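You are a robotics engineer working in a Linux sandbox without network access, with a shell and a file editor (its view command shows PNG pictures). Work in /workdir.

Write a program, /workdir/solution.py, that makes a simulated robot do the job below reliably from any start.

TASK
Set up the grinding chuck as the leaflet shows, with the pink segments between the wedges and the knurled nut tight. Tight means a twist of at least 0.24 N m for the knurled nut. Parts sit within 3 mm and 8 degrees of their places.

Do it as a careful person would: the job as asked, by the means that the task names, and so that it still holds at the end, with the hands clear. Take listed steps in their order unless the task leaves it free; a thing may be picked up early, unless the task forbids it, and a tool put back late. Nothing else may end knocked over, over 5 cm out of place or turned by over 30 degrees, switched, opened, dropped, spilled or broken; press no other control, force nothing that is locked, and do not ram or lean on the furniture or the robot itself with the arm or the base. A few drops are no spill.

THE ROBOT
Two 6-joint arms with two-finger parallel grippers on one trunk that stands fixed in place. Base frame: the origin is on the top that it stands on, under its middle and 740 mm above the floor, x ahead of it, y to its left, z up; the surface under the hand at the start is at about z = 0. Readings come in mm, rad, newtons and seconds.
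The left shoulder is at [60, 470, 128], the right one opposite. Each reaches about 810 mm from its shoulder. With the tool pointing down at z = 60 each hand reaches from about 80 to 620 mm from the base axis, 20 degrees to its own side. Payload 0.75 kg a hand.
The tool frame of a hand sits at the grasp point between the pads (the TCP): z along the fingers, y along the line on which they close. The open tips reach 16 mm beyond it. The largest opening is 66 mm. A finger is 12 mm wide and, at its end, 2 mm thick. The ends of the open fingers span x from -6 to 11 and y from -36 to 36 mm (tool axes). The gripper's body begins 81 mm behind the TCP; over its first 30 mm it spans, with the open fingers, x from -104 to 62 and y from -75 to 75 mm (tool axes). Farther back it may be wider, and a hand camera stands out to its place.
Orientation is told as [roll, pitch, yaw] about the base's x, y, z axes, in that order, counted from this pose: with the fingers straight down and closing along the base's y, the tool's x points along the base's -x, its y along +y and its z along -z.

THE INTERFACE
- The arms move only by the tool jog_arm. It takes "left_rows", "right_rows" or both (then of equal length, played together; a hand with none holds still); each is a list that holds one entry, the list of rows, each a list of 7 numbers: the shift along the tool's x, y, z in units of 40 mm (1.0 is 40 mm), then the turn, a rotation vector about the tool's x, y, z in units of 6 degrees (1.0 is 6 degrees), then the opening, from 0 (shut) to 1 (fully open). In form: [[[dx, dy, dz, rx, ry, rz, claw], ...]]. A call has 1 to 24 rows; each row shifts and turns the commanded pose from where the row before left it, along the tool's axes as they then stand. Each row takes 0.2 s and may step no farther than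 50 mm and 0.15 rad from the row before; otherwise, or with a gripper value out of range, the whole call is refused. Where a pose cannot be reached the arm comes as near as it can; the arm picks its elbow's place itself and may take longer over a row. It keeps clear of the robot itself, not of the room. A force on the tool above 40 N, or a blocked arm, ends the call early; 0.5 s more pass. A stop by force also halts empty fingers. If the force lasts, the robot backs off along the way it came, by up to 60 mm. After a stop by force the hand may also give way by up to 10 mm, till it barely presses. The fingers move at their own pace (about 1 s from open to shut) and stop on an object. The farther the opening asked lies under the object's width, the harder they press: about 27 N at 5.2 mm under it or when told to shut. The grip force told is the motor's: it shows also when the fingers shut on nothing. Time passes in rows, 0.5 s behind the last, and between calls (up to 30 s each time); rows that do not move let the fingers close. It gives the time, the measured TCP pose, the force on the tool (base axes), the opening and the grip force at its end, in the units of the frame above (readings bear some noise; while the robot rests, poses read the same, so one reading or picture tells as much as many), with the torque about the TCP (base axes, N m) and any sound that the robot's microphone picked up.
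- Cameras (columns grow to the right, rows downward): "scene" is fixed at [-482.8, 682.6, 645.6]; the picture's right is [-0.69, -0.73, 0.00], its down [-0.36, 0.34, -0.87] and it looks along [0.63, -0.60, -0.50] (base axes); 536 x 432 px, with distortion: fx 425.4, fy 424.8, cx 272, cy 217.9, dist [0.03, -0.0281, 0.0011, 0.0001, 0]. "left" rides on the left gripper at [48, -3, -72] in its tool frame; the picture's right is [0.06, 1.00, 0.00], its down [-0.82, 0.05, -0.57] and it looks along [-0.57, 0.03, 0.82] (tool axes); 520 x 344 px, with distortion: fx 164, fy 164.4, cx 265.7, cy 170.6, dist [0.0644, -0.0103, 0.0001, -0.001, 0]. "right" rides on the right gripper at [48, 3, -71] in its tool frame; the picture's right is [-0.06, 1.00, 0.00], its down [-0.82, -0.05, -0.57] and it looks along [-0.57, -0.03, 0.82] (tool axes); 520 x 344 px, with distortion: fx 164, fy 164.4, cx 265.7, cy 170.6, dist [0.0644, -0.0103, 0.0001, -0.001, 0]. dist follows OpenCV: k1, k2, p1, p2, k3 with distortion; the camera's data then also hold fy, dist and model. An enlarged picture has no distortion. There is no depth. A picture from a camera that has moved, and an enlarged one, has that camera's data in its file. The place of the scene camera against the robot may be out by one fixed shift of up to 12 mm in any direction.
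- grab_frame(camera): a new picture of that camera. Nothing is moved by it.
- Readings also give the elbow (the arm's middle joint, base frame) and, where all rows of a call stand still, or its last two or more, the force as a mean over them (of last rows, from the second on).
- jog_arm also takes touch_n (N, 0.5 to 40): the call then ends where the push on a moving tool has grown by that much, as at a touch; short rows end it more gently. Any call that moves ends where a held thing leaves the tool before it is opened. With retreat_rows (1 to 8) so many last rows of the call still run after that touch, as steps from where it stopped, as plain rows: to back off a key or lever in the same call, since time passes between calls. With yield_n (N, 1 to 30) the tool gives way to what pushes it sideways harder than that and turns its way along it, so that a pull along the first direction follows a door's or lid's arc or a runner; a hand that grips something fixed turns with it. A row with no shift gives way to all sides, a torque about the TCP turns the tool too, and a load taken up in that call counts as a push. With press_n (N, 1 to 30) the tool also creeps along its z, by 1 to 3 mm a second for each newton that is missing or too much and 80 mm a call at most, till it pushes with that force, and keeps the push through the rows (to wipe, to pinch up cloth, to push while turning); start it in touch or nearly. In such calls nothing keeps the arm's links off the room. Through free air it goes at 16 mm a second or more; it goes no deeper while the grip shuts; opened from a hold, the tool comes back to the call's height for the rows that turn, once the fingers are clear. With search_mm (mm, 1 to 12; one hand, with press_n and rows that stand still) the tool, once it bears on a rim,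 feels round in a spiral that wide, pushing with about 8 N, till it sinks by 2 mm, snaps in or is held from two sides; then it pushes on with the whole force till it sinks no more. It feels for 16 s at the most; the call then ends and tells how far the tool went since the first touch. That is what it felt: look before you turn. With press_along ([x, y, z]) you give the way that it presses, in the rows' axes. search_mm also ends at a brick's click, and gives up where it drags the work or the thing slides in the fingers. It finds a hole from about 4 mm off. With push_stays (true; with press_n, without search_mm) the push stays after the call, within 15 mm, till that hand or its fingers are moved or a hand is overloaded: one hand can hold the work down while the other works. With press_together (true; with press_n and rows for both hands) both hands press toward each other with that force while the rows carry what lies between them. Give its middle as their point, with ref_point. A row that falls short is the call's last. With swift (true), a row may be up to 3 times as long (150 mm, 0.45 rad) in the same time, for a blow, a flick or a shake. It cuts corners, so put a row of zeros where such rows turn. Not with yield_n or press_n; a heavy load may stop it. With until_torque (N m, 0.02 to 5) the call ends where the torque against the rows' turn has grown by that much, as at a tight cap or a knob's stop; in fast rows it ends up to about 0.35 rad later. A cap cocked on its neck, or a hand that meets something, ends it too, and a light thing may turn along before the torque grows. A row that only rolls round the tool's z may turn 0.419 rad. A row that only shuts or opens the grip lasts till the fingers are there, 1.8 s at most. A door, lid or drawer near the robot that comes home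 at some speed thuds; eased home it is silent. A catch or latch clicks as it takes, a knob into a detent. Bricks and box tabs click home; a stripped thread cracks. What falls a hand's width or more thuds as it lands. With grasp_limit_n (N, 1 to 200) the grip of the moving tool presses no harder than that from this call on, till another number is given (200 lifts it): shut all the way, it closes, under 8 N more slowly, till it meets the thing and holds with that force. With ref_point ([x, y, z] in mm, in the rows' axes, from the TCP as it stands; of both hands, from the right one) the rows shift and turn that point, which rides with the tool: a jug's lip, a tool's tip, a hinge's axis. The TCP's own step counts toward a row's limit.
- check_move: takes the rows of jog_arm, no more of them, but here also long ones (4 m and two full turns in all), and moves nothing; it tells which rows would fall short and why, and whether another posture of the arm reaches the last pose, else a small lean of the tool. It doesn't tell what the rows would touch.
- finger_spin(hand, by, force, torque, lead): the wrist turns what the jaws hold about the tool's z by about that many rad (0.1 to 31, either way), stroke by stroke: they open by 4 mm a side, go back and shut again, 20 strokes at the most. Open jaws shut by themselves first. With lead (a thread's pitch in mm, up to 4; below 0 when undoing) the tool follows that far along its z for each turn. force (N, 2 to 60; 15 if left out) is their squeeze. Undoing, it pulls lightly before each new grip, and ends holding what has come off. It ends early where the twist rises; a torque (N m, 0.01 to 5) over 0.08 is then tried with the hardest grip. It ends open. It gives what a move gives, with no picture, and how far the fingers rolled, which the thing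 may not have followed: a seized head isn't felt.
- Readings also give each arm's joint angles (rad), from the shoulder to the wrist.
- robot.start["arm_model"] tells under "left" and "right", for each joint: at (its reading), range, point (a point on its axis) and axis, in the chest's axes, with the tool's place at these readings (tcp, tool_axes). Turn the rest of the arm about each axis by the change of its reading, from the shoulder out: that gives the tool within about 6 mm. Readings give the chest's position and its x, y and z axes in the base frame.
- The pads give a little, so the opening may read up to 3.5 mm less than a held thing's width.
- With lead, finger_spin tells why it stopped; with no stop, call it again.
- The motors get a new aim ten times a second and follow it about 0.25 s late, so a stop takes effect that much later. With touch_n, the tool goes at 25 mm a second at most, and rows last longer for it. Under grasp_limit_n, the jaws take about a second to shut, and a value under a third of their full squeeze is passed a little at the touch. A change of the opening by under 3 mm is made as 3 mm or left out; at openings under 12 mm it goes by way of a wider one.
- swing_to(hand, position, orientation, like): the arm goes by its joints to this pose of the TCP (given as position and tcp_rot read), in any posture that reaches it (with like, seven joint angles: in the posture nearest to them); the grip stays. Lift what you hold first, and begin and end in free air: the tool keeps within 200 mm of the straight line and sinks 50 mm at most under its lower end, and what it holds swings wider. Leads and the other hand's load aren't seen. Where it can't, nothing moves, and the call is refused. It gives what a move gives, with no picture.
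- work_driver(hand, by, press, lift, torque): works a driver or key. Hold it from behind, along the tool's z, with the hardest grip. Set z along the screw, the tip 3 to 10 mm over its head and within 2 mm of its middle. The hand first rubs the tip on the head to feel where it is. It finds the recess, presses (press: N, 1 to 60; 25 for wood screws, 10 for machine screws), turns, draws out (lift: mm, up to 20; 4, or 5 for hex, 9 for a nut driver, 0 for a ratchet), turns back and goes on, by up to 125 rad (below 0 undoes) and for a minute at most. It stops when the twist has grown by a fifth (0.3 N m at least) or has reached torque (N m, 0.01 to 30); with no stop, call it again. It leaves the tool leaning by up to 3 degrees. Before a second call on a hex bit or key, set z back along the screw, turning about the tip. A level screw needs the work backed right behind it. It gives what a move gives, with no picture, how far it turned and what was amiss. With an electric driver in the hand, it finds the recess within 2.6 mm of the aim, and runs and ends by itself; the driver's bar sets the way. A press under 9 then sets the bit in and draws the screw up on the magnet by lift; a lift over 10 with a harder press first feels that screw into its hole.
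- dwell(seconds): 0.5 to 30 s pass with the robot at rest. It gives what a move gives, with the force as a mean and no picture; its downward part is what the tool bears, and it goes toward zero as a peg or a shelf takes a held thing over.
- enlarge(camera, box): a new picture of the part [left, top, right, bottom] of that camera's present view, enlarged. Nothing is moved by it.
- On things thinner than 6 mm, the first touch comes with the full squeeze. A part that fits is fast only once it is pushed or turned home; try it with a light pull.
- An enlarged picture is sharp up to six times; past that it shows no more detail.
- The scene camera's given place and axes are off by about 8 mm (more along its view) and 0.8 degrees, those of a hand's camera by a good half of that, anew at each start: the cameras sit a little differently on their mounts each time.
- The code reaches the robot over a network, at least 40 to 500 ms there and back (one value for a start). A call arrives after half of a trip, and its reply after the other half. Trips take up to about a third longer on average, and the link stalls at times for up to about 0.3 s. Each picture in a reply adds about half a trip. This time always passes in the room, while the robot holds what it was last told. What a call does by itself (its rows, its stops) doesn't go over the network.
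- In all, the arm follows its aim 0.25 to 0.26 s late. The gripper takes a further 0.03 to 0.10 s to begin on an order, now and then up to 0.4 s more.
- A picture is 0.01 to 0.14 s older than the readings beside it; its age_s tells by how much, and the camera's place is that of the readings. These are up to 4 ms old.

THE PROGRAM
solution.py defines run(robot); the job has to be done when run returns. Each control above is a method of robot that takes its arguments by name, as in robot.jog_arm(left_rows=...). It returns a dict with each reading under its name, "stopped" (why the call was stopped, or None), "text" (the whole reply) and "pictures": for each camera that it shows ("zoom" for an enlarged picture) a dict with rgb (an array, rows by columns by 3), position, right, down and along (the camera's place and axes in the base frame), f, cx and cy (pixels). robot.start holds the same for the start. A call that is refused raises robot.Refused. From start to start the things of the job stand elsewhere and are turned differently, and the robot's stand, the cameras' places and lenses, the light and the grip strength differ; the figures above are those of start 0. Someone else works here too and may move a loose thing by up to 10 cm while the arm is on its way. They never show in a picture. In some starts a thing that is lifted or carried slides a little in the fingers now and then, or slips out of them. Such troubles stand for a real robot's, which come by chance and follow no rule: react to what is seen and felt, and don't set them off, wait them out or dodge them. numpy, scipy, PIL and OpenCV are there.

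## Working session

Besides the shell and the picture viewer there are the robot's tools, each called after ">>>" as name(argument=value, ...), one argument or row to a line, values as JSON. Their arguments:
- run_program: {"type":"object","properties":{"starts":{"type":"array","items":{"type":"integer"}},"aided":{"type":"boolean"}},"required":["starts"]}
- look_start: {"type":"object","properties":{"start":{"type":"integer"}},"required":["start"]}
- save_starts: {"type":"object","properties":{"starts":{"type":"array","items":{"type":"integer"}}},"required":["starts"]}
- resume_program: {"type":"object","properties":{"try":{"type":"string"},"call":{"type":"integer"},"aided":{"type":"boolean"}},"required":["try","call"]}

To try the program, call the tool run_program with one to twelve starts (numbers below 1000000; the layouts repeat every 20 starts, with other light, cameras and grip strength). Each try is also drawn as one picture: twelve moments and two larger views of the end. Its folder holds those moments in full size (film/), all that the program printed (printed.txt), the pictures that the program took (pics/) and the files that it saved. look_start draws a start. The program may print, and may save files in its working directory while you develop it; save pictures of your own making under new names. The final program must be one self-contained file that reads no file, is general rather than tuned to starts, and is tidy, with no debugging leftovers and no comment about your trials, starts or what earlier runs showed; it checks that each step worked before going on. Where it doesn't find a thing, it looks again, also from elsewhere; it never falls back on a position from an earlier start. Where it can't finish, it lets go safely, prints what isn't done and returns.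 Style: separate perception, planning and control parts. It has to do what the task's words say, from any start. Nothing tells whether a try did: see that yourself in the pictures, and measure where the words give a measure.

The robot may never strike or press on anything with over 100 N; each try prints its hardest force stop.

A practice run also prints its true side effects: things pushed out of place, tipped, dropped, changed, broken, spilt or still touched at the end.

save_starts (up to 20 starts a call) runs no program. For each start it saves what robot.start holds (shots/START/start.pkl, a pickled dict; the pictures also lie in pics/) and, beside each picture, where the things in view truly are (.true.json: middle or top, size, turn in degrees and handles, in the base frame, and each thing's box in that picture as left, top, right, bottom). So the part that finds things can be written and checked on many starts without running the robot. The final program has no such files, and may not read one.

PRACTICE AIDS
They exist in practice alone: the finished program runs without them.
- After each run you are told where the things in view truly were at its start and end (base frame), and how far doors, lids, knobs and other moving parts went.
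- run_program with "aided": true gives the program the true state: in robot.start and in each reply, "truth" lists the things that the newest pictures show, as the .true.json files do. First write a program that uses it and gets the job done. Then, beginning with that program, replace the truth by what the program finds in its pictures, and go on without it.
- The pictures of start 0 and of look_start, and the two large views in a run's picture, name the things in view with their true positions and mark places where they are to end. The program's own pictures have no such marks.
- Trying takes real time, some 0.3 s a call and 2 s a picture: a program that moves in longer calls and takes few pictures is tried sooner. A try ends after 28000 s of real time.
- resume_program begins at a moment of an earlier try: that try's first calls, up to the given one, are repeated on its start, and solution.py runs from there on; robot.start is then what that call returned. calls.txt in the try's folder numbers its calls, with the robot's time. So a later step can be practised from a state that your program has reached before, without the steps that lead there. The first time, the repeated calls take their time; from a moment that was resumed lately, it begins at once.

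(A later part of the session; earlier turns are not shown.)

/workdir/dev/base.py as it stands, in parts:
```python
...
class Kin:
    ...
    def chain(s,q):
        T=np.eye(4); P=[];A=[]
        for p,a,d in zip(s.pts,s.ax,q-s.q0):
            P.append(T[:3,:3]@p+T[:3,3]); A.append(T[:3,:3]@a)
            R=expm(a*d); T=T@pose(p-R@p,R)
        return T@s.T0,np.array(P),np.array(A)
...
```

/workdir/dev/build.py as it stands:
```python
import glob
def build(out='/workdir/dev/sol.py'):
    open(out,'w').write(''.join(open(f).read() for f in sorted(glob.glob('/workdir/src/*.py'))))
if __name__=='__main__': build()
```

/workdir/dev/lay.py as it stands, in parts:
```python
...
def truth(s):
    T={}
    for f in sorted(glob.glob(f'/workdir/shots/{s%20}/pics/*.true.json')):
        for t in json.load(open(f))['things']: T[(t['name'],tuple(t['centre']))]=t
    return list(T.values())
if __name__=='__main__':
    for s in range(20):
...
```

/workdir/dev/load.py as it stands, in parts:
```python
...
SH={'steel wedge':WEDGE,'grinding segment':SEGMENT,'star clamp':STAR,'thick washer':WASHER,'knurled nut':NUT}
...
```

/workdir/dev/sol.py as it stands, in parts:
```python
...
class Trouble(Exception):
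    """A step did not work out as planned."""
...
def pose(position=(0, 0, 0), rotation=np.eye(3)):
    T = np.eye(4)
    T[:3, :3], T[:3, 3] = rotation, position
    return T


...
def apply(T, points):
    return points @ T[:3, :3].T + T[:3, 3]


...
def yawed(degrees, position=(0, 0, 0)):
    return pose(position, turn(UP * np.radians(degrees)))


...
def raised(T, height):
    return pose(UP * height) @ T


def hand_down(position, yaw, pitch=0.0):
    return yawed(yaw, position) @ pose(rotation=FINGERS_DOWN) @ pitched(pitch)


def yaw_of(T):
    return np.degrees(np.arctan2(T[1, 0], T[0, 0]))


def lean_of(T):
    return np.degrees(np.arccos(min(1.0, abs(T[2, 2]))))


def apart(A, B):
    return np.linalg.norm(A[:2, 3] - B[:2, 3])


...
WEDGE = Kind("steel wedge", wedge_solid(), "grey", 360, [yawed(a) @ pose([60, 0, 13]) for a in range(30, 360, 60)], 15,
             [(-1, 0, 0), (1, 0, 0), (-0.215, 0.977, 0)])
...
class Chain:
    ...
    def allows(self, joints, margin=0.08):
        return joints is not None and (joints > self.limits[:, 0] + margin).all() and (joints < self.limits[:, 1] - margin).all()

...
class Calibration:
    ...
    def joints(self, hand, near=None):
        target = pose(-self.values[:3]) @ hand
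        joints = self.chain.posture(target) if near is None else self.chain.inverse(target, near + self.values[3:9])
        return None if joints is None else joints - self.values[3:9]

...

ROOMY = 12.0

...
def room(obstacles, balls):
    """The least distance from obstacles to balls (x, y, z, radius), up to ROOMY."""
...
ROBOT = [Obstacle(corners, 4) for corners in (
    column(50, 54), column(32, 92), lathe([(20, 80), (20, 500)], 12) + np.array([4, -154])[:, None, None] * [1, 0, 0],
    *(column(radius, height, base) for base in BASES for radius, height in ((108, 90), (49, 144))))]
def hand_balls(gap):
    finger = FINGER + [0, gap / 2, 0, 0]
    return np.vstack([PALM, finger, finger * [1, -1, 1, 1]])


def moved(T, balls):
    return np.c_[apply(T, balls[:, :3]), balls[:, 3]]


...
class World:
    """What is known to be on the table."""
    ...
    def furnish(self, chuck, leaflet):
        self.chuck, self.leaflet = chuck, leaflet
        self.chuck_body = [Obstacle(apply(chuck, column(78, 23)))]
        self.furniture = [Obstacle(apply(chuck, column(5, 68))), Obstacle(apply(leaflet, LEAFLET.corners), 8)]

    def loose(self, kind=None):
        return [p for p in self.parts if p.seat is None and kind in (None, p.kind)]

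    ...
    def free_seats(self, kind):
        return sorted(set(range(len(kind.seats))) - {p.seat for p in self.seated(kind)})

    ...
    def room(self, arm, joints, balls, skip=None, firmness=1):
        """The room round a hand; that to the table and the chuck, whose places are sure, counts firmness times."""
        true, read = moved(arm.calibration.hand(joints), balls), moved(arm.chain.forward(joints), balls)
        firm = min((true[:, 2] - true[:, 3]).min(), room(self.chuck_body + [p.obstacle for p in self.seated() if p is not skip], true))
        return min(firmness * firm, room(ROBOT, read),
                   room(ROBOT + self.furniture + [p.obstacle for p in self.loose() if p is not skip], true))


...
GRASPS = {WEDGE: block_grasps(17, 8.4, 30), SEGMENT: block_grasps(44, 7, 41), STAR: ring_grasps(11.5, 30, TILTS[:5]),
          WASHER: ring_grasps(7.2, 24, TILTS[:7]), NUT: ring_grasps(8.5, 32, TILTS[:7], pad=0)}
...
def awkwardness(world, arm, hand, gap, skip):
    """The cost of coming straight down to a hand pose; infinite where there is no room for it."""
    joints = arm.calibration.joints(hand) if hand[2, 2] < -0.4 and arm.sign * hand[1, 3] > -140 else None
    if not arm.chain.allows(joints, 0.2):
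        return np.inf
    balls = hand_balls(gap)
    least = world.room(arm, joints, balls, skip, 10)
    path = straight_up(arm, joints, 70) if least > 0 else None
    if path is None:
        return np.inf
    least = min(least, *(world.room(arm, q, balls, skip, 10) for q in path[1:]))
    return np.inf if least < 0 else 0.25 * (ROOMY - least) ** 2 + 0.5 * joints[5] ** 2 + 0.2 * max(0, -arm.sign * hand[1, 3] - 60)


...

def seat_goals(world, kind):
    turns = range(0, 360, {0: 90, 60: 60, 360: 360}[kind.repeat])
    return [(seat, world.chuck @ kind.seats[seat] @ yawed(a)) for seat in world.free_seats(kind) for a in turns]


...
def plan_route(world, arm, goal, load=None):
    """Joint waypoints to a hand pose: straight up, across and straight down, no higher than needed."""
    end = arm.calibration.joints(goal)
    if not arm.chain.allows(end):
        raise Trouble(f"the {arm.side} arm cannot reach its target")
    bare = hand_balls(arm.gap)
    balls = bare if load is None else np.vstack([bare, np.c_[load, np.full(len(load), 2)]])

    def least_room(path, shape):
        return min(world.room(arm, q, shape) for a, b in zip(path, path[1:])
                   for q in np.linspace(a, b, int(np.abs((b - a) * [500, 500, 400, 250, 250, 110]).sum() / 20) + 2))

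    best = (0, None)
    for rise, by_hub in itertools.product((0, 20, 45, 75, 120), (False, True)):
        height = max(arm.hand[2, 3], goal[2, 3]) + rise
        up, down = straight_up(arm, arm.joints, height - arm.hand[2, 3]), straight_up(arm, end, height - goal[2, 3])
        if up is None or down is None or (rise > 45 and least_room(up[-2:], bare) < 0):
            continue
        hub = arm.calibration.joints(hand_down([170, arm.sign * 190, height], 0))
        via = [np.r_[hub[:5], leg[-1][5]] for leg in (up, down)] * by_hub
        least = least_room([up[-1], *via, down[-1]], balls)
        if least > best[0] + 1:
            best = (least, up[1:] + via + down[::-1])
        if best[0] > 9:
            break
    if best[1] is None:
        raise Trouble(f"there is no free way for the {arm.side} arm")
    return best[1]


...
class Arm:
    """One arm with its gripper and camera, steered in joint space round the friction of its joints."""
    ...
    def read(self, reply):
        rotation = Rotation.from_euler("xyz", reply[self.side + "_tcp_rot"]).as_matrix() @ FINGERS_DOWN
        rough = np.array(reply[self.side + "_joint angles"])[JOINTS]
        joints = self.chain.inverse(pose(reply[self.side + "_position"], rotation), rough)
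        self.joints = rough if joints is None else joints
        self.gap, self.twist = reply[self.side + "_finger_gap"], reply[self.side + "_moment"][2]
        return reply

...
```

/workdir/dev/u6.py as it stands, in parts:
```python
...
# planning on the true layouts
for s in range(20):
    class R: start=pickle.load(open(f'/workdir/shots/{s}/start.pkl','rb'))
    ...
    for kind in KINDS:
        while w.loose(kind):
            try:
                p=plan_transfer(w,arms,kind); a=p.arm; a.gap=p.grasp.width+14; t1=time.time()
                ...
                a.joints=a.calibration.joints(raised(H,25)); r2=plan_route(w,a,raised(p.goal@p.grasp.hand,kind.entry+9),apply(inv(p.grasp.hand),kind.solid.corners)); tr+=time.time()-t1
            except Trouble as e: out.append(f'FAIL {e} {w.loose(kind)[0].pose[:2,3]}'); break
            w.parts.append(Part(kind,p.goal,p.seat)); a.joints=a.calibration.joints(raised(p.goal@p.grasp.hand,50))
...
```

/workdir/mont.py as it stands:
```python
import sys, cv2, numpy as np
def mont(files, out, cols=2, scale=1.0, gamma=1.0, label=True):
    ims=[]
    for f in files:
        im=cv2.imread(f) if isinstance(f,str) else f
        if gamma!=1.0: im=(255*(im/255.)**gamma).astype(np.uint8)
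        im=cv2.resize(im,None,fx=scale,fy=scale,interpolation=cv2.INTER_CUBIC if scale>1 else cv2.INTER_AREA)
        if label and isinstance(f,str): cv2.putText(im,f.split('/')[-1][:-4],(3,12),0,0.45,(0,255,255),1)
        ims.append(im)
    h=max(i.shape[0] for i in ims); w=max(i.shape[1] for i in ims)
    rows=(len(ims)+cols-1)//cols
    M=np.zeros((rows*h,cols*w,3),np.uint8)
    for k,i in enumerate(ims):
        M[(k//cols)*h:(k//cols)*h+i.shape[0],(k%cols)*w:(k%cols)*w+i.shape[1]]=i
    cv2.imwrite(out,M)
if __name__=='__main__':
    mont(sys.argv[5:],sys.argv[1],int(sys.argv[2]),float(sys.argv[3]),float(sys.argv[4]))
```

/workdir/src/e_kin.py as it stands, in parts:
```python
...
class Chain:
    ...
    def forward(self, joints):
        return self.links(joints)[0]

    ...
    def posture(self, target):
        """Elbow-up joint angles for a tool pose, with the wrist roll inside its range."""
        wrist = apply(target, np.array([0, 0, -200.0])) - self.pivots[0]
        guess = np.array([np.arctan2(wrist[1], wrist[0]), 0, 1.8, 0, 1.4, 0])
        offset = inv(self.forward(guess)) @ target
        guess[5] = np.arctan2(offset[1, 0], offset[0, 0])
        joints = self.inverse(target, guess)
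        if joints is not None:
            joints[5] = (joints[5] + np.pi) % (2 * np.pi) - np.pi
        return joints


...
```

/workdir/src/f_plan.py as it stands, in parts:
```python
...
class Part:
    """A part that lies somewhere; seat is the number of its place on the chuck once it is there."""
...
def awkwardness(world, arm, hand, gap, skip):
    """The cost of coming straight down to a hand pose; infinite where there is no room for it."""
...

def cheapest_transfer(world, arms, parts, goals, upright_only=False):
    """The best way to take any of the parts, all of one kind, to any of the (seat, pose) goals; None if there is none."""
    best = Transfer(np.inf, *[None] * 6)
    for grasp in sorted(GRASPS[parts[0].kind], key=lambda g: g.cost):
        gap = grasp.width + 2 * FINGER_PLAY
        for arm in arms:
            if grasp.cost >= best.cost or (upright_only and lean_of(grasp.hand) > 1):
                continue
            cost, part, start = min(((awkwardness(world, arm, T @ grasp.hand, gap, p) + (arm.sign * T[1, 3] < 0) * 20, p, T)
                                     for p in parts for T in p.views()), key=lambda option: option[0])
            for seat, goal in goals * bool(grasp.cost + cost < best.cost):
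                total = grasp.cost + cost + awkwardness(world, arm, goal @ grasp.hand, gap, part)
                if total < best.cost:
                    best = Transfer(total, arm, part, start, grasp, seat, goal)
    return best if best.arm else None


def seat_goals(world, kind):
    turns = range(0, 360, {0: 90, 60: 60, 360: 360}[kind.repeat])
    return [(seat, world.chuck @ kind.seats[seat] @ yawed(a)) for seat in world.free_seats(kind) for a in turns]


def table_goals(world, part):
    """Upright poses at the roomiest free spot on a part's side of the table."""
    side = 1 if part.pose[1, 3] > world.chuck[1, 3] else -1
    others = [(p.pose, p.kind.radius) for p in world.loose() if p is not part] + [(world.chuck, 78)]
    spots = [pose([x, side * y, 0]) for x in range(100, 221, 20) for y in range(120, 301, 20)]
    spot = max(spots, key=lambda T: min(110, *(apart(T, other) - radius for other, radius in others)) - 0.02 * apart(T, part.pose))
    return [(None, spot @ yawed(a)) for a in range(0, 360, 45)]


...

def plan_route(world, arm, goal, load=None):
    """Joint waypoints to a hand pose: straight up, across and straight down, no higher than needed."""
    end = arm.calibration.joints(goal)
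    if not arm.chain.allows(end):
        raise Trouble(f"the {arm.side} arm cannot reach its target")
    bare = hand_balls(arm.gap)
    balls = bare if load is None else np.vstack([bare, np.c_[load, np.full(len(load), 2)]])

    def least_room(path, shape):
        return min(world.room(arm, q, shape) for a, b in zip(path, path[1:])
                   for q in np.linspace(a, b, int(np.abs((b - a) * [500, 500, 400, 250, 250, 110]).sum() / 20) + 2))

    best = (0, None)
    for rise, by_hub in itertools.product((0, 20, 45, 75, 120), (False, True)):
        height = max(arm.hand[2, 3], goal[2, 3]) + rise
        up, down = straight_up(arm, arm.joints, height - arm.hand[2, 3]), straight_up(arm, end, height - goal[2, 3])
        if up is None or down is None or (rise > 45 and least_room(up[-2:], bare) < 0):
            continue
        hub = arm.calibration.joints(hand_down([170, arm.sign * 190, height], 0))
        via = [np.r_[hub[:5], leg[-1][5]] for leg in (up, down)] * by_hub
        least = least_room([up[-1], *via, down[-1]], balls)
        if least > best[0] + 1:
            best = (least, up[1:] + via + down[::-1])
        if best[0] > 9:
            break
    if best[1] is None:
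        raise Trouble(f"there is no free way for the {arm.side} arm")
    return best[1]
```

```bash
cat /tmp/bash_jobs.1000/018524731ff1/stdout; kill -- -$(cat /tmp/bash_jobs.1000/018524731ff1/pid); cd /workdir; sed -i 's/^for s in range(20):/for s in map(int,sys.argv[1:]):/' dev/u6.py; timeout 100 python3 -u -m cProfile -s cumtime dev/u6.py 0 | head -40
```

```text
0 we7h37 we7h57 we8h37 we8h82 we11h57 we6/t24STAGEh25 we10h37 se0h64 FAIL the left arm cannot reach its target [169. 212.] cl0h106 wa0h96 nu0h96 9.8 2.9
         6115459 function calls (6084078 primitive calls) in 10.472 seconds

   Ordered by: cumulative time

   ncalls  tottime  percall  cumtime  percall filename:lineno(function)
    400/1    0.005    0.000   10.473   10.473 {built-in method builtins.exec}
        1    0.002    0.002   10.473   10.473 u6.py:1(<module>)
33522/17431    0.011    0.000    6.974    0.000 {built-in method builtins.min}
       12    0.000    0.000    6.818    0.568 sol.py:934(plan_transfer)
       13    0.004    0.000    6.811    0.524 sol.py:903(cheapest_transfer)
     1610    0.014    0.000    6.786    0.004 sol.py:881(awkwardness)
     4182    0.042    0.000    4.779    0.001 sol.py:836(room)
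     2240    0.014    0.000    4.742    0.002 sol.py:696(joints)
     2242    0.169    0.000    4.596    0.002 sol.py:654(inverse)
     1720    0.015    0.000    4.403    0.003 sol.py:911(<genexpr>)
    12546    0.956    0.000    3.374    0.000 sol.py:754(room)
      848    0.015    0.000    3.179    0.004 sol.py:668(posture)
       23    0.001    0.000    2.851    0.124 sol.py:946(plan_route)
    23448    1.243    0.000    2.569    0.000 sol.py:638(links)
       43    0.000    0.000    2.566    0.060 sol.py:954(least_room)
     2477    0.003    0.000    2.564    0.001 sol.py:955(<genexpr>)
    13588    0.087    0.000    2.398    0.000 sol.py:650(jacobian)
   352227    2.379    0.000    2.379    0.000 {method 'reduce' of 'numpy.ufunc' objects}
      508    0.010    0.000    1.667    0.003 sol.py:871(straight_up)
       57    0.004    0.000    1.543    0.027 __init__.py:1(<module>)
     1660    0.002    0.000    1.472    0.001 sol.py:891(<genexpr>)
    13588    0.323    0.000    1.347    0.000 sol.py:41(untwist)
     9860    0.014    0.000    1.077    0.000 sol.py:647(forward)
   141798    0.088    0.000    1.043    0.000 sol.py:33(turn)
   141798    0.927    0.000    0.927    0.000 {Rodrigues}
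    56086    0.028    0.000    0.887    0.000 {method 'max' of 'numpy.ndarray' objects}
    56122    0.017    0.000    0.859    0.000 _methods.py:41(_amax)
   208020    0.085    0.000    0.820    0.000 {method 'all' of 'numpy.ndarray' objects}
    33082    0.017    0.000    0.799    0.000 {method 'min' of 'numpy.ndarray' objects}
    33118    0.011    0.000    0.782    0.000 _methods.py:45(_amin)
   235196    0.062    0.000    0.782    0.000 _methods.py:66(_all)
    494/1    0.003    0.000    0.707    0.707 <frozen importlib._bootstrap>:1349(_find_and_load)
    493/1    0.002    0.000    0.707    0.707 <frozen importlib._bootstrap>:1304(_find_and_load_unlocked)
    474/1    0.002    0.000    0.707    0.707 <frozen importlib._bootstrap>:911(_load_unlocked)
```

```bash
cd /workdir; python3 - <<'E'
s=open('dev/u6.py').read()
s=s.replace("        while w.loose(kind):\n","        for _ in range(9):\n            if not w.loose(kind): break\n")
s=s.replace("except Trouble as e: out.append(","except Trouble as e: print(p.cost,a.calibration.joints(H),a.calibration.joints(raised(H,60)),a.calibration.joints(p.goal@p.grasp.hand),a.calibration.joints(raised(p.goal@p.grasp.hand,31))); out.append(")
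open('dev/u6.py','w').write(s)
E
timeout 200 python3 -u dev/u6.py 0 1 2
```

```text
0.13021688727875144 [ 1.51 -0.29  2.49 -0.    0.94 -0.5 ] [-1.63 -2.11  2.36  0.    2.89  2.64] [ 1.48  0.48  1.42 -0.    1.24 -0.1 ] [ 1.48  0.45  1.36 -0.    1.33 -0.1 ]
0 we7h37 we7h57 we8h37 we8h82 we11h57 we6/t24STAGEh25 we10h37 se0h64 FAIL the left arm cannot reach its target [169. 212.] cl0h106 wa0h96 nu0h96 6.5 2.3
29.201366384202977 [1.46 0.14 2.28 0.19 1.49 0.18] [-1.68 -2.37  2.21 -0.33  2.51  3.07] [ 0.8  -0.07  2.57  1.04  0.96  0.82] [ 0.8  -0.17  2.53  0.96  1.04  0.96]
1 we7h37 we7h57 we8h37 we9h37 we14/t12h57 we10/t35STAGEh25 we11/t12h82 se0h64 se1h64 se4/t12h64 se18/t12Eh64 FAIL the left arm cannot reach its target [ 33. 320.] cl0h106 wa17/t12h96 nu1h121 8.1 3.2
1.4396045857162036 [ 1.41 -0.09  2.3   0.    0.94  1.41] [ 1.41 -0.2   2.18  0.    1.17  1.41] [ 1.43  0.35  1.63 -0.    1.16 -0.94] [ 1.43  0.31  1.58 -0.    1.25 -0.94]
2 we7h37 we7h37 we8h37 we9h82 we9h37 we6/t24STAGEh25 we2/t12STAGEh25 we2/t12STAGEh25 we2/t12STAGEh25 se0h64 se1h64 se1h64 se38/t12h64 se20/t24STAGEEh31 se1h64 FAIL there is no room to grasp the pink segment [ 48. 339.] cl0h106 wa0h96 nu0h96 9.6 2.9
```

```bash
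cd /workdir; python3 - <<'E'
s=open('src/e_kin.py').read()
a=s.index("        wrist = apply(target, np.array([0, 0, -200.0]))"); b=s.index("        offset = inv(self.forward(guess))")
s=s[:a]+'''        wrist = apply(target, np.array([0, 0, -200.0])) - self.pivots[1]
        upper, fore = (complex(np.hypot(*d[:2]) * np.sign(d[0]), d[2]) for d in np.diff(self.pivots[[1, 2, 4]], axis=0))
        span = complex(np.hypot(*wrist[:2]), wrist[2])
        rise = np.arccos(np.clip((abs(upper) ** 2 + abs(span) ** 2 - abs(fore) ** 2) / (2 * abs(upper * span)), -1, 1))
        elbow = abs(upper) * np.exp(1j * (np.angle(span) + rise))
        lean, bend = self.rest[1:3] + np.angle([upper / elbow, fore / upper * elbow / (span - elbow)])
        guess = np.array([np.arctan2(wrist[1], wrist[0]), lean, bend, 0, np.pi - lean - bend, 0])
'''+s[b:]
open('src/e_kin.py','w').write(s)
s=open('src/f_plan.py').read()
s=s.replace('''to any of the (seat, pose) goals; None''','''to any of the (cost, seat, pose) goals; None''')
s=s.replace('''            for seat, goal in goals * bool(grasp.cost + cost < best.cost):
                total = grasp.cost + cost + awkwardness(world, arm, goal @ grasp.hand, gap, part)
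''','''            for total, seat, goal in goals:
                total += grasp.cost + cost
                total += total < best.cost and awkwardness(world, arm, goal @ grasp.hand, gap, part)
''')
s=s.replace("return [(seat, world.chuck @","return [(0, seat, world.chuck @")
a=s.index("def table_goals"); b=s.index("def plan_route")
s=s[:a]+'''def table_goals(world, arms, part):
    """Upright poses at the roomiest free spot on a part's side of the table, each with the cost of going on from there."""
    side = 1 if part.pose[1, 3] > world.chuck[1, 3] else -1
    others = [(p.pose, p.kind.radius) for p in world.loose() if p is not part] + [(world.chuck, 78)]
    spots = [pose([x, side * y, 0]) for x in range(100, 221, 20) for y in range(120, 301, 20)]
    spot = max(spots, key=lambda T: min(110, *(apart(T, other) - radius for other, radius in others)) - 0.02 * apart(T, part.pose))
    goals = []
    for yaw in range(0, 360 if part.kind.repeat == 360 else 1, 45):
        onward = cheapest_transfer(world, arms, [Part(part.kind, spot @ yawed(yaw))], seat_goals(world, part.kind), 15)
        goals += [(onward.cost, None, onward.start)] if onward else []
    return goals


def plan_transfer(world, arms, kind):
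    """Take a part straight to a seat if that can be done well, else stand it up in the open to grasp it anew."""
    parts = world.loose(kind)
    best = cheapest_transfer(world, arms, parts, seat_goals(world, kind), 1 if kind is NUT else 40)
    for part in parts if not best or best.cost > 30 else []:
        staged = cheapest_transfer(world, arms, [part], table_goals(world, arms, part), 90)
        if staged:
            return best if best and best.cost < staged.cost + 5 else staged
    if not best:
        raise Trouble(f"there is no room to grasp the {kind.name}")
    return best


'''+s[b:]
s=s.replace("goals, upright_only=False):","goals, most_tilt):").replace("(upright_only and lean_of(grasp.hand) > 1)","lean_of(grasp.hand) > most_tilt")
open('src/f_plan.py','w').write(s)
E
sed -i 's/print(p.cost,a.calibration.joints(H).*,31))); //' dev/u6.py
(timeout 500 python3 -u dev/u6.py 0 1 2 3 4 5 6 7 8 9 > /tmp/a.txt &  timeout 500 python3 -u dev/u6.py 10 11 12 13 14 15 16 17 18 19 > /tmp/b.txt; wait); cat /tmp/a.txt /tmp/b.txt
```

```text
0 we7h37 we7h57 we8h37 we8h82 we11h57 we16/t24STAGEh25 we10h37 se0h64 FAIL the left arm cannot reach its target [169. 212.] cl0h106 wa0h96 nu0h96 6.6 2.1
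1 we7h37 we7h57 we8h37 we9h37 we14/t12h57 we21/t35STAGEh25 we11/t12h82 se0h64 se1h64 FAIL the left arm cannot reach its target [ 45. 116.] cl0h106 wa17/t12h96 nu1h121 6.6 2.7
2 we7h37 we7h37 we8h37 we9h82 we9h37 we33/t24STAGEh25 we24/t12h57 se0h64 se1h64 se1h64 se38/t12h64 se22/t24STAGEEh31 se1h64 FAIL there is no room to grasp the pink segment [ 48. 339.] cl0h106 wa0h96 nu0h96 10.4 3.0
3 we6h37 we7h37 we8h37 we8h37 we8h37 we10h82 se0h64 se1h89 se22/t24Eh64 se30/t12Eh89 se13/t35STAGEh31 se1h89 se26/t35STAGEEh31 se2h64 cl0h131 wa15/t12h96 nu0h96 11.0 4.0
4 we7h37 we7h37 we8h37 we10/t12h57 we16Eh82 we9h37 se0h64 se1h89 FAIL the left arm cannot reach its target [ 41. 147.] cl0h106 wa0h96 nu0h96 5.5 2.4
5 we7h37 we7h37 we8h57 we8h37 we10h82 we13/t12h57 se0h64 se3h64 se3/t12h64 se26/t35Eh64 FAIL the left arm cannot reach its target [ -3. 227.] cl0h106 nu0h96 7.2 2.6Traceback (most recent call last):
  File "/workdir/dev/u6.py", line 15, in <module>
    a.joints=a.calibration.joints(raised(H,25)); r2=plan_route(w,a,raised(p.goal@p.grasp.hand,kind.entry+9),apply(inv(p.grasp.hand),kind.solid.corners)); tr+=time.time()-t1
                                                    ~~~~~~~~~~^^^^^^^^^^^^^^^^^^^^^^^^^^^^^^^^^^^^^^^^^^^^^^^^^^^^^^^^^^^^^^^^^^^^^^^^^^^^^^^^^^^^^^^^^^
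  File "/workdir/dev/sol.py", line 983, in plan_route
    raise Trouble(f"there is no free way for the {arm.side} arm")
sol.Trouble: there is no free way for the left arm

During handling of the above exception, another exception occurred:

Traceback (most recent call last):
  File "/workdir/dev/u6.py", line 16, in <module>
    except Trouble as e: out.append(f'FAIL {e} {w.loose(kind)[0].pose[:2,3]}'); break
                                                ~~~~~~~~~~~~~^^^
IndexError: list index out of range
Traceback (most recent call last):
  File "/workdir/dev/u6.py", line 15, in <module>
    a.joints=a.calibration.joints(raised(H,25)); r2=plan_route(w,a,raised(p.goal@p.grasp.hand,kind.entry+9),apply(inv(p.grasp.hand),kind.solid.corners)); tr+=time.time()-t1
                                                    ~~~~~~~~~~^^^^^^^^^^^^^^^^^^^^^^^^^^^^^^^^^^^^^^^^^^^^^^^^^^^^^^^^^^^^^^^^^^^^^^^^^^^^^^^^^^^^^^^^^^
  File "/workdir/dev/sol.py", line 983, in plan_route
    raise Trouble(f"there is no free way for the {arm.side} arm")
sol.Trouble: there is no free way for the right arm

During handling of the above exception, another exception occurred:

Traceback (most recent call last):
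  File "/workdir/dev/u6.py", line 16, in <module>
    except Trouble as e: out.append(f'FAIL {e} {w.loose(kind)[0].pose[:2,3]}'); break
                                                ~~~~~~~~~~~~~^^^
IndexError: list index out of range
```

```bash
cd /workdir; python3 - <<'E'
import sys; sys.path.insert(0,'dev')
from load import *
class R: start=pickle.load(open(f'/workdir/shots/0/start.pkl','rb'))
for s in('left','right'):
    a=Arm(R,s); print(a.chain.axes, a.chain.rest)
E
```

```text
[[ 0.    0.   -1.  ]
 [-0.03  1.    0.  ]
 [-0.03  1.    0.  ]
 [-0.99 -0.03 -0.1 ]
 [-0.03  1.    0.  ]
 [ 0.01 -0.    1.  ]] [-0.03 -0.31  1.78 -0.    1.68 -0.03]
[[ 0.    0.    1.  ]
 [-0.    1.    0.  ]
 [-0.    1.    0.  ]
 [ 0.95  0.    0.32]
 [-0.    1.   -0.  ]
 [-0.01 -0.   -1.  ]] [ 0.   -0.34  1.58 -0.    1.9   0.  ]
```

```bash
cd /workdir; python3 - <<'E'
s=open('src/e_kin.py').read()
s=s.replace("        guess = np.array([np.arctan2(wrist[1], wrist[0]), lean,","        mirror = np.sign(self.axes[0, 2])\n        guess = np.array([mirror * np.arctan2(wrist[1], wrist[0]), lean,")
s=s.replace("guess[5] = np.arctan2(offset","guess[5] = mirror * np.arctan2(offset")
open('src/e_kin.py','w').write(s)
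s=open('dev/u6.py').read()
s=s.replace("{w.loose(kind)[0].pose[:2,3]}","{p.part.pose[:2,3]} {p.seat} {lean_of(p.grasp.hand)}")
open('dev/u6.py','w').write(s)
E
(timeout 500 python3 -u dev/u6.py 0 1 2 3 4 5 6 7 8 9 > /tmp/a.txt &  timeout 500 python3 -u dev/u6.py 10 11 12 13 14 15 16 17 18 19 > /tmp/b.txt; wait); cat /tmp/a.txt /tmp/b.txt
```

```text
0 we7h37 we7h57 we8h37 we8h82 we11h57 we16/t24STAGEh25 we10h37 se0h89 se0h64 se0h64 se1h89 se2h64 se21/t12h89 cl0h106 wa0h96 nu0h96 8.1 3.7
1 we7h37 we7h57 we8h37 we9h37 we14/t12h57 we21/t35STAGEh25 we11/t12h82 se0h64 se0h64 se1h64 se1h89 se21/t12Eh64 se21/t35STAGEh106 se1h89 cl0h106 wa17/t12h96 nu1h121 8.9 4.4
2 we7h37 we7h37 we8h37 we9h82 we9h37 we33/t24STAGEh25 we24/t12h57 se0h89 se1h64 se1h89 se1h64 se3h89 se7/t24h119 cl0h106 wa0h96 nu0h96 7.7 3.7
3 we6h37 we7h37 we8h37 we8h37 we8h37 we10h82 se0h64 se0h89 se1h64 se2h89 se3h89 se30/t12Eh89 cl0h131 wa15/t12h96 nu0h96 8.2 4.2
4 we7h37 we7h37 we8h37 we10/t12h57 we16Eh82 we9h37 se0h64 se1h89 se1h89 se1h64 se2h89 se18/t45STAGEEh106 se0h64 cl0h106 wa0h96 nu0h96 7.3 3.9
5 we7h37 we7h37 we8h57 we8h37 we10h82 we13/t12h57 se0h64 se0h64 se0h89 se1h89 se1h64 se2h89 cl0h106 nu0h96 6.8 3.7
6 we7h37 we7h37 we8h37 we8h37 we8h82 we34/t35STAGEEh25 we8h37 se0h89 se0h89 se2h89 se3h89 se5/t12h89 se4h64 cl0h106 FAIL there is no free way for the right arm [ 370. -266.] 0 24.000000000000004 nu13h96 11.2 4.2
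7 we7h37 we7h37 we9h37 we10/t12h82 we12/t12h82 we15/t24STAGEh25 we7h37 se0h89 se0h64 se1h64 se2h64 se5/t12h89 cl0h106 wa0h96 nu0h96 8.9 3.8
8 we7h37 we7h37 we7h37 we10/t12h37 we13/t12h82 FAIL there is no room to grasp the steel wedge [ 236. -181.] 1 11.999999999999988 se0h64 se1h89 se3h64 se7/t24h89 se7/t12h64 se2h64 cl0h106 wa16/t24h96 nu0h96 8.9 3.4
9 we7h37 we7h37 we8h37 we8h37 we10h57 we19/t12h82 se0h89 se0h64 se1h89 se2h64 se12/t24h119 se12/t12h89 cl0h106 wa14/t12h96 nu0h96 8.5 4.3Traceback (most recent call last):
  File "/workdir/dev/u6.py", line 1, in <module>
    from load import *
  File "/workdir/dev/load.py", line 30, in <module>
    def draw(img,shot,pic,shape,T,blockers=NO_TRIANGLES,color=(0,255,0),scale=1):
                                           ^^^^^^^^^^^^
NameError: name 'NO_TRIANGLES' is not defined
```

```bash
cd /workdir; cat > dev/build.py <<'E'
import glob,os
def build(out='/workdir/dev/sol.py'):
    s=''.join(open(f).read() for f in sorted(glob.glob('/workdir/src/*.py')))
    if os.path.exists(out) and open(out).read()==s: return
    t=out+str(os.getpid()); open(t,'w').write(s); os.replace(t,out)
if __name__=='__main__': build()
E
python3 - <<'E'
s=open('src/f_plan.py').read()
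s=s.replace("ROOMY = 12.0","ROOMY = 10.0").replace("0.25 * (ROOMY - least) ** 2","0.5 * max(0, 7 - least) ** 2").replace("best = (0, None)","best = (-4, None)").replace("if best[0] > 9:","if best[0] > 8:")
s=s.replace('''    return [(0, seat, world.chuck @ kind.seats[seat] @ yawed(a)) for seat in world.free_seats(kind) for a in turns]''',
'''    seats = [(seat, world.chuck @ kind.seats[seat]) for seat in world.free_seats(kind)]
    seats.sort(key=lambda entry: apart(entry[1], pose()))
    return [(2 * rank, seat, T @ yawed(a)) for rank, (seat, T) in enumerate(seats) for a in turns]''')
s=s.replace('''def seat_goals(world, kind):
''','''def seat_goals(world, kind):
    """The free seats; the cramped ones beside the robot's post are to be filled first, while there is a choice of parts."""
''')
open('src/f_plan.py','w').write(s)
s=open('dev/u6.py').read()
s=s.replace("{p.part.pose[:2,3]} {p.seat}","{[(q.pose[:2,3],yaw_of(q.pose)) for q in w.loose(kind)]} {p.seat}")
open('dev/u6.py','w').write(s)
E
python3 dev/build.py
(timeout 500 python3 -u dev/u6.py 0 1 2 3 4 5 6 7 8 9 > /tmp/a.txt &  timeout 500 python3 -u dev/u6.py 10 11 12 13 14 15 16 17 18 19 > /tmp/b.txt; wait); cat /tmp/a.txt /tmp/b.txt
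```

```text
0 we3h57 we3h37 we2h82 we1h37 we0h37 we11/t24h37 se0h64 se2h89 se2h64 se0h64 se1h89 se2/t12h89 cl0h106 wa0h96 nu0h96 6.6 4.8
1 we0h57 we2h37 we2h82 we1h37 we8/t12h57 we8/t24STAGEh25 we2h37 se1h64 se2h64 se2h89 se1h64 se24/t12Eh89 se13/t35STAGEh106 se1h64 cl0h86 wa6/t12h96 nu1h121 7.5 4.8
2 we4h37 we2h37 we2h57 we1h37 we1h37 we3/t12h37 se1h64 se2h89 se2h89 se1h64 se1h89 se3/t12h119 cl0h86 wa0h96 nu0h96 6.6 4.2
3 we0h37 we1h37 we2h82 we1h37 we1h37 we0h57 se3h89 se3h64 se2h89 se1h64 se1h89 se18/t12STAGEEh31 se0h89 cl0h131 wa6/t12h96 nu0h96 7.1 4.8
4 we0h37 we2h37 we2h37 we3h82 we3h57 we0h37 se1h89 se3h64 se2h89 se1h64 se1h64 se12/t35STAGEh106 se1h89 cl0h86 wa0h96 nu0h96 6.8 4.8
5 we4h37 we3h82 we2h37 we1h57 we0h37 we3/t12h37 se0h64 se1h89 se1h64 se1h64 se0h89 se1h89 cl0h86 nu0h96 7.9 5.1
6 we0h37 we3h82 we1h37 we1h82 we0h37 we27/t35STAGEEh25 we1h57 se3h64 se3h89 se1h64 se1h89 se0h64 se0h64 cl0h86 wa8/t24h196 nu3h96 9.7 6.1
7 we2h37 we3h37 we3h57 we1h82 we0h37 we14/t12h57 se2h64 se3h89 se1h64 se1h64 se3/t12h64 cl0h86 wa0h96 nu0h96 5.5 3.6
8 we0h37 we3h37 we4h82 we2h37 we5/t12h57 FAIL there is no room to grasp the steel wedge [(array([  65., -315.]), np.float64(25.999999999999996))] 5 11.999999999999988 se3h64 se3h89 se2h64 se5h89 se8/t24h89 se7/t24h64 cl0h86 wa7/t24h96 nu0h96 8.2 3.8
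9 we1h37 we3h37 we3h37 we2h37 we2h37 we8/t12h82 se3h64 se2h64 se2h64 se3h89 se3/t12h89 se4/t12h89 cl0h86 wa6/t12h96 nu0h96 7.7 4.9
10 we0h37 we1h37 we2h82 we1h37 we1h37 we1h57 se3/t12h64 se2h89 se2h64 se4h89 se12/t12h89 se13/t12h89 cl0h86 wa0h96 nu0h96 6.9 4.2
11 we0h37 we2h37 we2h57 we1h37 we3/t12h37 we2/t12h57 se1h64 se3h64 se2h89 se1h64 se7/t24h89 se16/t12h119 cl0h86 wa0h96 nu0h96 6.2 4.2
12 we2h37 we2h37 we2h82 we1h37 we1h37 we7/t12h37 se2h64 se3h64 se2h89 se1h64 se1h89 se3/t12h89 cl0h86 wa0h96 nu0h96 6.3 4.3
13 we1h37 we2h82 we2h37 we1h37 we0h37 we11/t24h57 se1h89 se3h89 se1h64 se2h89 se6/t24h89 se0h89 cl0h161 wa1h96 nu1h96 7.9 5.7
14 we1h37 we3h82 we2h37 we1h82 we0h37 we7/t12h57 se0h64 se3h64 se3h64 se2h89 se5/t12h89 se9/t24STAGEh31 se3h89 cl0h86 wa0h96 nu0h96 7.9 4.4
15 we0h37 we3h82 we1h37 we1h82 we0h37 we3/t12h37 se3h64 se3h89 se1h64 se1h64 se0h64 se6/t24h89 cl0h86 wa7/t24h96 nu0h96 7.0 4.3
16 we0h37 we3h82 we1h37 we1h82 we0h37 we0h57 se0h64 se3h89 se2h64 se1h64 se0h64 se0h89 cl0h86 wa0h96 nu0h96 6.9 4.7
17 we3/t12h37 we3h57 we1h37 we2h82 we0h37 we19Eh37 se3h64 se3h89 se2h64 se1h64 se2h64 se6/t24h89 cl0h86 wa0h121 nu0h96 7.1 4.8
18 we1h57 we3h37 we2h82 we1h37 we1h37 we3/t12h37 se1h89 se2h89 se2h89 se0h89 se1h89 se0h89 cl0h86 wa0h96 nu0h96 7.2 5.2
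19 we0h57 we3h37 we2h82 we1h37 we3/t12h37 we3/t12h57 se4h64 se2h64 se2h89 se1h64 se1h89 se6/t24h89 cl0h86 wa0h96 nu0h96 6.8 4.3
```

```bash
cd /workdir; sed -i 's/kind.solid.corners)); tr/kind.solid.points[::4])); tr/' dev/u6.py; python3 - <<'E'
import sys; sys.path.insert(0,'dev')
from load import *
s=8
class R: start=pickle.load(open(f'/workdir/shots/{s}/start.pkl','rb'))
arms=[Arm(R,x) for x in('right','left')]; w=World(); T=lay.truth(s); P=lambda t:yawed(t['yaw'],[*t['centre'][:2],0])
w.furnish(yawed(s*7,[165,0,0]),pose([275,-67,0])); w.parts=[Part(SH[t['name']],P(t)) for t in T if t['name'] in SH]
print([(p.kind.name[:8],p.pose[:2,3]) for p in w.parts if p.pose[1,3]<0])
p=min(w.parts,key=lambda p:apart(p.pose,pose([65,-315,0]))); w.parts=[q for q in w.parts if q.kind is not WEDGE or q is p]; a=arms[0]
for g in GRASPS[WEDGE][:22]:
    H=p.pose@g.hand; q=a.calibration.joints(H); b=hand_balls(g.width+14)
    print(q, a.chain.allows(q,.2), [round(room([o],moved(H,b)),1) for o in ROBOT[5:]], round(w.room(a,q,b,p,10),1), awkwardness(w,a,H,g.width+14,p))
for c,seat,G in seat_goals(w,WEDGE): print(seat,G[:2,3],[round(awkwardness(w,a,G@g.hand,34.5,p)) if awkwardness(w,a,G@g.hand,34.5,p)<99 else -1 for g in GRASPS[WEDGE][:22]])
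E
```

```text
[('steel we', array([  38., -181.])), ('steel we', array([  71., -249.])), ('steel we', array([ 189., -350.])), ('steel we', array([  95., -178.])), ('steel we', array([ 236., -181.])), ('steel we', array([  65., -315.])), ('thick wa', array([ 129., -338.])), ('knurled ', array([ 184., -247.]))]
[ 1.55 -0.42  2.71 -0.    0.85 -0.47] True [np.float64(-4.2), 10.0] -4.2 inf
[ 1.65 -0.25  2.6  -0.09  0.99 -0.32] True [np.float64(6.3), 10.0] 6.3 0.27281438536736
[ 1.38 -0.58  2.82  0.19  0.74 -0.77] True [np.float64(-18.0), 10.0] -18.0 inf
[ 1.72 -0.08  2.48 -0.14  1.14 -0.23] True [np.float64(10.0), 10.0] 10.0 0.025648677414359736
[ 1.1  -0.69  2.93  0.52  0.71 -1.29] False [np.float64(-34.7), np.float64(6.0)] -34.7 inf
[ 1.76  0.08  2.39 -0.16  1.27 -0.18] True [10.0, 10.0] 10.0 0.015440499295209948
[ 0.71 -0.69  3.01  0.84  0.84 -1.9 ] False [np.float64(-43.6), np.float64(-11.2)] -43.6 inf
[ 1.78  0.22  2.3  -0.17  1.4  -0.14] True [10.0, 10.0] 10.0 0.010429175855340363
[ 0.32 -0.5   3.06  0.98  1.   -2.44] False [np.float64(-51.0), np.float64(-18.1)] -51.0 inf
[ 1.8   0.35  2.22 -0.19  1.51 -0.12] True [10.0, 10.0] -118.2 inf
[ 0.01 -0.15  3.07  1.01  1.07 -2.91] False [np.float64(-52.2), np.float64(-27.6)] -52.2 inf
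[ 1.53 -0.44  2.73  0.    0.86  2.65] True [np.float64(-2.2), np.float64(-1.8)] -2.2 inf
[ 1.35 -0.6   2.84  0.19  0.75  2.33] True [np.float64(-16.0), np.float64(-10.2)] -16.0 inf
[ 1.64 -0.27  2.61 -0.09  1.    2.81] True [np.float64(9.6), np.float64(10.0)] 9.6 3.9558044058496042
[ 1.04 -0.7   2.94  0.53  0.73  1.78] False [np.float64(-25.8), np.float64(-10.3)] -25.8 inf
[ 1.71 -0.1   2.5  -0.14  1.15  2.91] False [np.float64(10.0), 10.0] 10.0 inf
[ 0.63 -0.66  3.02  0.84  0.86  1.16] False [np.float64(-52.0), np.float64(-13.7)] -52.0 inf
[ 1.75  0.05  2.4  -0.16  1.28  2.96] False [np.float64(10.0), 10.0] 10.0 inf
[ 0.25 -0.44  3.07  0.97  1.    0.62] False [np.float64(-52.2), np.float64(-22.9)] -52.2 inf
[ 1.78  0.19  2.32 -0.18  1.4   2.99] False [10.0, 10.0] 10.0 inf
[-0.03 -0.08  3.07  1.    1.04  0.16] False [np.float64(-53.0), np.float64(-31.5)] -118.2 inf
[ 1.79  0.33  2.24 -0.19  1.52  3.02] False [10.0, 10.0] 10.0 inf
2 [111.07 -26.3 ] [3, 3, 4, 7, -1, 25, -1, -1, -1, -1, -1, 0, 4, 0, -1, 6, -1, 25, -1, -1, -1, -1]
1 [115.26  33.55] [4, 3, 4, -1, -1, -1, -1, -1, -1, -1, -1, 0, 0, 0, -1, 10, -1, -1, -1, -1, -1, -1]
3 [160.81 -59.85] [1, 1, 1, -1, 7, -1, 26, -1, -1, -1, -1, 2, 1, 2, -1, 7, -1, 26, -1, -1, -1, -1]
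0 [169.19  59.85] [-1, -1, -1, -1, -1, -1, -1, -1, -1, -1, -1, -1, -1, -1, -1, -1, -1, -1, -1, -1, -1, -1]
4 [214.74 -33.55] [0, 0, 0, -1, 5, -1, 24, -1, -1, -1, -1, -1, 4, -1, 9, -1, 26, -1, -1, -1, -1, -1]
5 [218.93  26.3 ] [0, 0, 0, -1, 21, -1, -1, -1, -1, -1, -1, 3, 3, 3, -1, -1, -1, -1, -1, -1, -1, -1]
```

```bash
cd /workdir; python3 - <<'E'
import sys; sys.path.insert(0,'dev')
from load import *
s=8
class R: start=pickle.load(open(f'/workdir/shots/{s}/start.pkl','rb'))
a=Arm(R,'right'); print(a.chain.pivots,a.chain.tool[:3,3])
for y in (0,30,60,90):
  for z in (40,80,110,150):
    print(y,z,a.calibration.joints(hand_down([169,y,z],0)))
E
```

```text
[[  60.  -470.    80. ]
 [  60.  -470.   128. ]
 [ 171.5 -318.1  369. ]
 [ 287.9 -159.5  404.7]
 [ 346.1  -80.2  422.6]
 [ 345.1  -81.2  317.9]] [344.3 -82.2 222.9]
0 40 [1.34 0.54 1.42 0.   1.18 1.34]
0 80 [1.34 0.49 1.36 0.   1.29 1.34]
0 110 [1.34 0.47 1.3  0.   1.37 1.34]
0 150 [1.34 0.45 1.2  0.   1.49 1.34]
30 40 [1.36 0.64 1.25 0.   1.25 1.36]
30 80 [1.36 0.6  1.18 0.   1.36 1.36]
30 110 [1.36 0.58 1.11 0.   1.45 1.36]
30 150 [1.36 0.57 1.   0.   1.57 1.36]
60 40 [1.37 0.75 1.04 0.   1.35 1.37]
60 80 [1.37 0.72 0.96 0.   1.46 1.37]
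60 110 [1.37 0.71 0.88 0.   1.55 1.37]
60 150 [1.37 0.72 0.72 0.   1.69 1.37]
90 40 [1.38 0.9  0.77 0.   1.48 1.38]
90 80 [1.38 0.89 0.65 0.   1.6  1.38]
90 110 [1.38 0.92 0.5  0.   1.72 1.38]
90 150 None
```

```bash
cd /workdir; python3 - <<'E'
import sys; sys.path.insert(0,'dev')
from load import *
for s in range(20):
    C=np.array([165,-50*(s==10)]); o=[]
    for t in lay.truth(s):
        if t['name'] in SH:
            P=apply(yawed(t['yaw'],[*t['centre'][:2],0]),SH[t['name']].solid.corners)[:,:2]; d=np.linalg.norm(P-C,axis=1).min()
            if d<108: o.append((t['name'].split()[1],t['centre'][:2],round(d)))
    st=pickle.load(open(f'/workdir/shots/{s}/start.pkl','rb'))
    print(s,o,np.round(st['left_position']),np.round(st['right_position']),np.round(st['left_tcp_rot'],1),np.round(st['right_tcp_rot'],1))
E
```

```text
0 [] [323. 479. 262.] [ 300. -470.  326.] [0. 0. 0.] [-0.  0. -0.]
1 [] [324. 447. 317.] [ 300. -470.  326.] [0. 0. 0.] [ 0.  0. -0.]
2 [] [344. 453. 284.] [ 300. -470.  280.] [ 0.  0. -0.] [-0.  0. -0.]
3 [] [337. 486. 272.] [290.   1. 223.] [0. 0. 0.] [-0.  0.  0.]
4 [] [318. 427. 289.] [ 301. -470.  326.] [ 0.  0. -0.] [-0.  0.  0.]
5 [('wedge', [154.0, -112.0], 100)] [315. 331. 341.] [ 300. -470.  326.] [0. 0. 0.] [0. 0. 0.]
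6 [] [333. 434. 294.] [ 301. -470.  326.] [0. 0. 0.] [-0.  0.  0.]
7 [] [380. 436. 267.] [290.  -3. 221.] [0. 0. 0.] [-0.  0.  0.]
8 [('segment', [146.0, 113.0], 93), ('segment', [191.0, 85.0], 71)] [360. 213. 224.] [344. -82. 223.] [ 0.  0. -0.] [-0.  0. -0.]
9 [('segment', [174.0, 120.0], 100)] [308. 284. 258.] [290.   1. 221.] [0. 0. 0.] [-0.  0.  0.]
10 [] [349. 232. 256.] [ 332. -122.  223.] [ 0.  0. -0.] [-0.  0.  0.]
11 [] [276. 350. 300.] [ 300. -470.  297.] [0. 0. 0.] [0. 0. 0.]
12 [] [348. 381. 256.] [ 301. -469.  326.] [ 0.  0. -0.] [ 0.  0. -0.]
13 [] [325. 482. 342.] [ 300. -470.  326.] [0. 0. 0.] [-0.  0.  0.]
14 [] [327. 475. 277.] [ 301. -470.  326.] [0. 0. 0.] [-0.  0.  0.]
15 [('wedge', [165.0, -112.0], 95)] [301. 291. 335.] [290.  -3. 222.] [0. 0. 0.] [-0.  0. -0.]
16 [] [323. 418. 277.] [290.   2. 221.] [0. 0. 0.] [-0.  0. -0.]
17 [] [295. 297. 272.] [290. -12. 221.] [0. 0. 0.] [-0.  0.  0.]
18 [] [315. 276. 255.] [290. -19. 222.] [0. 0. 0.] [-0.  0.  0.]
19 [] [298. 333. 301.] [290.   1. 221.] [0. 0. 0.] [-0.  0.  0.]
```

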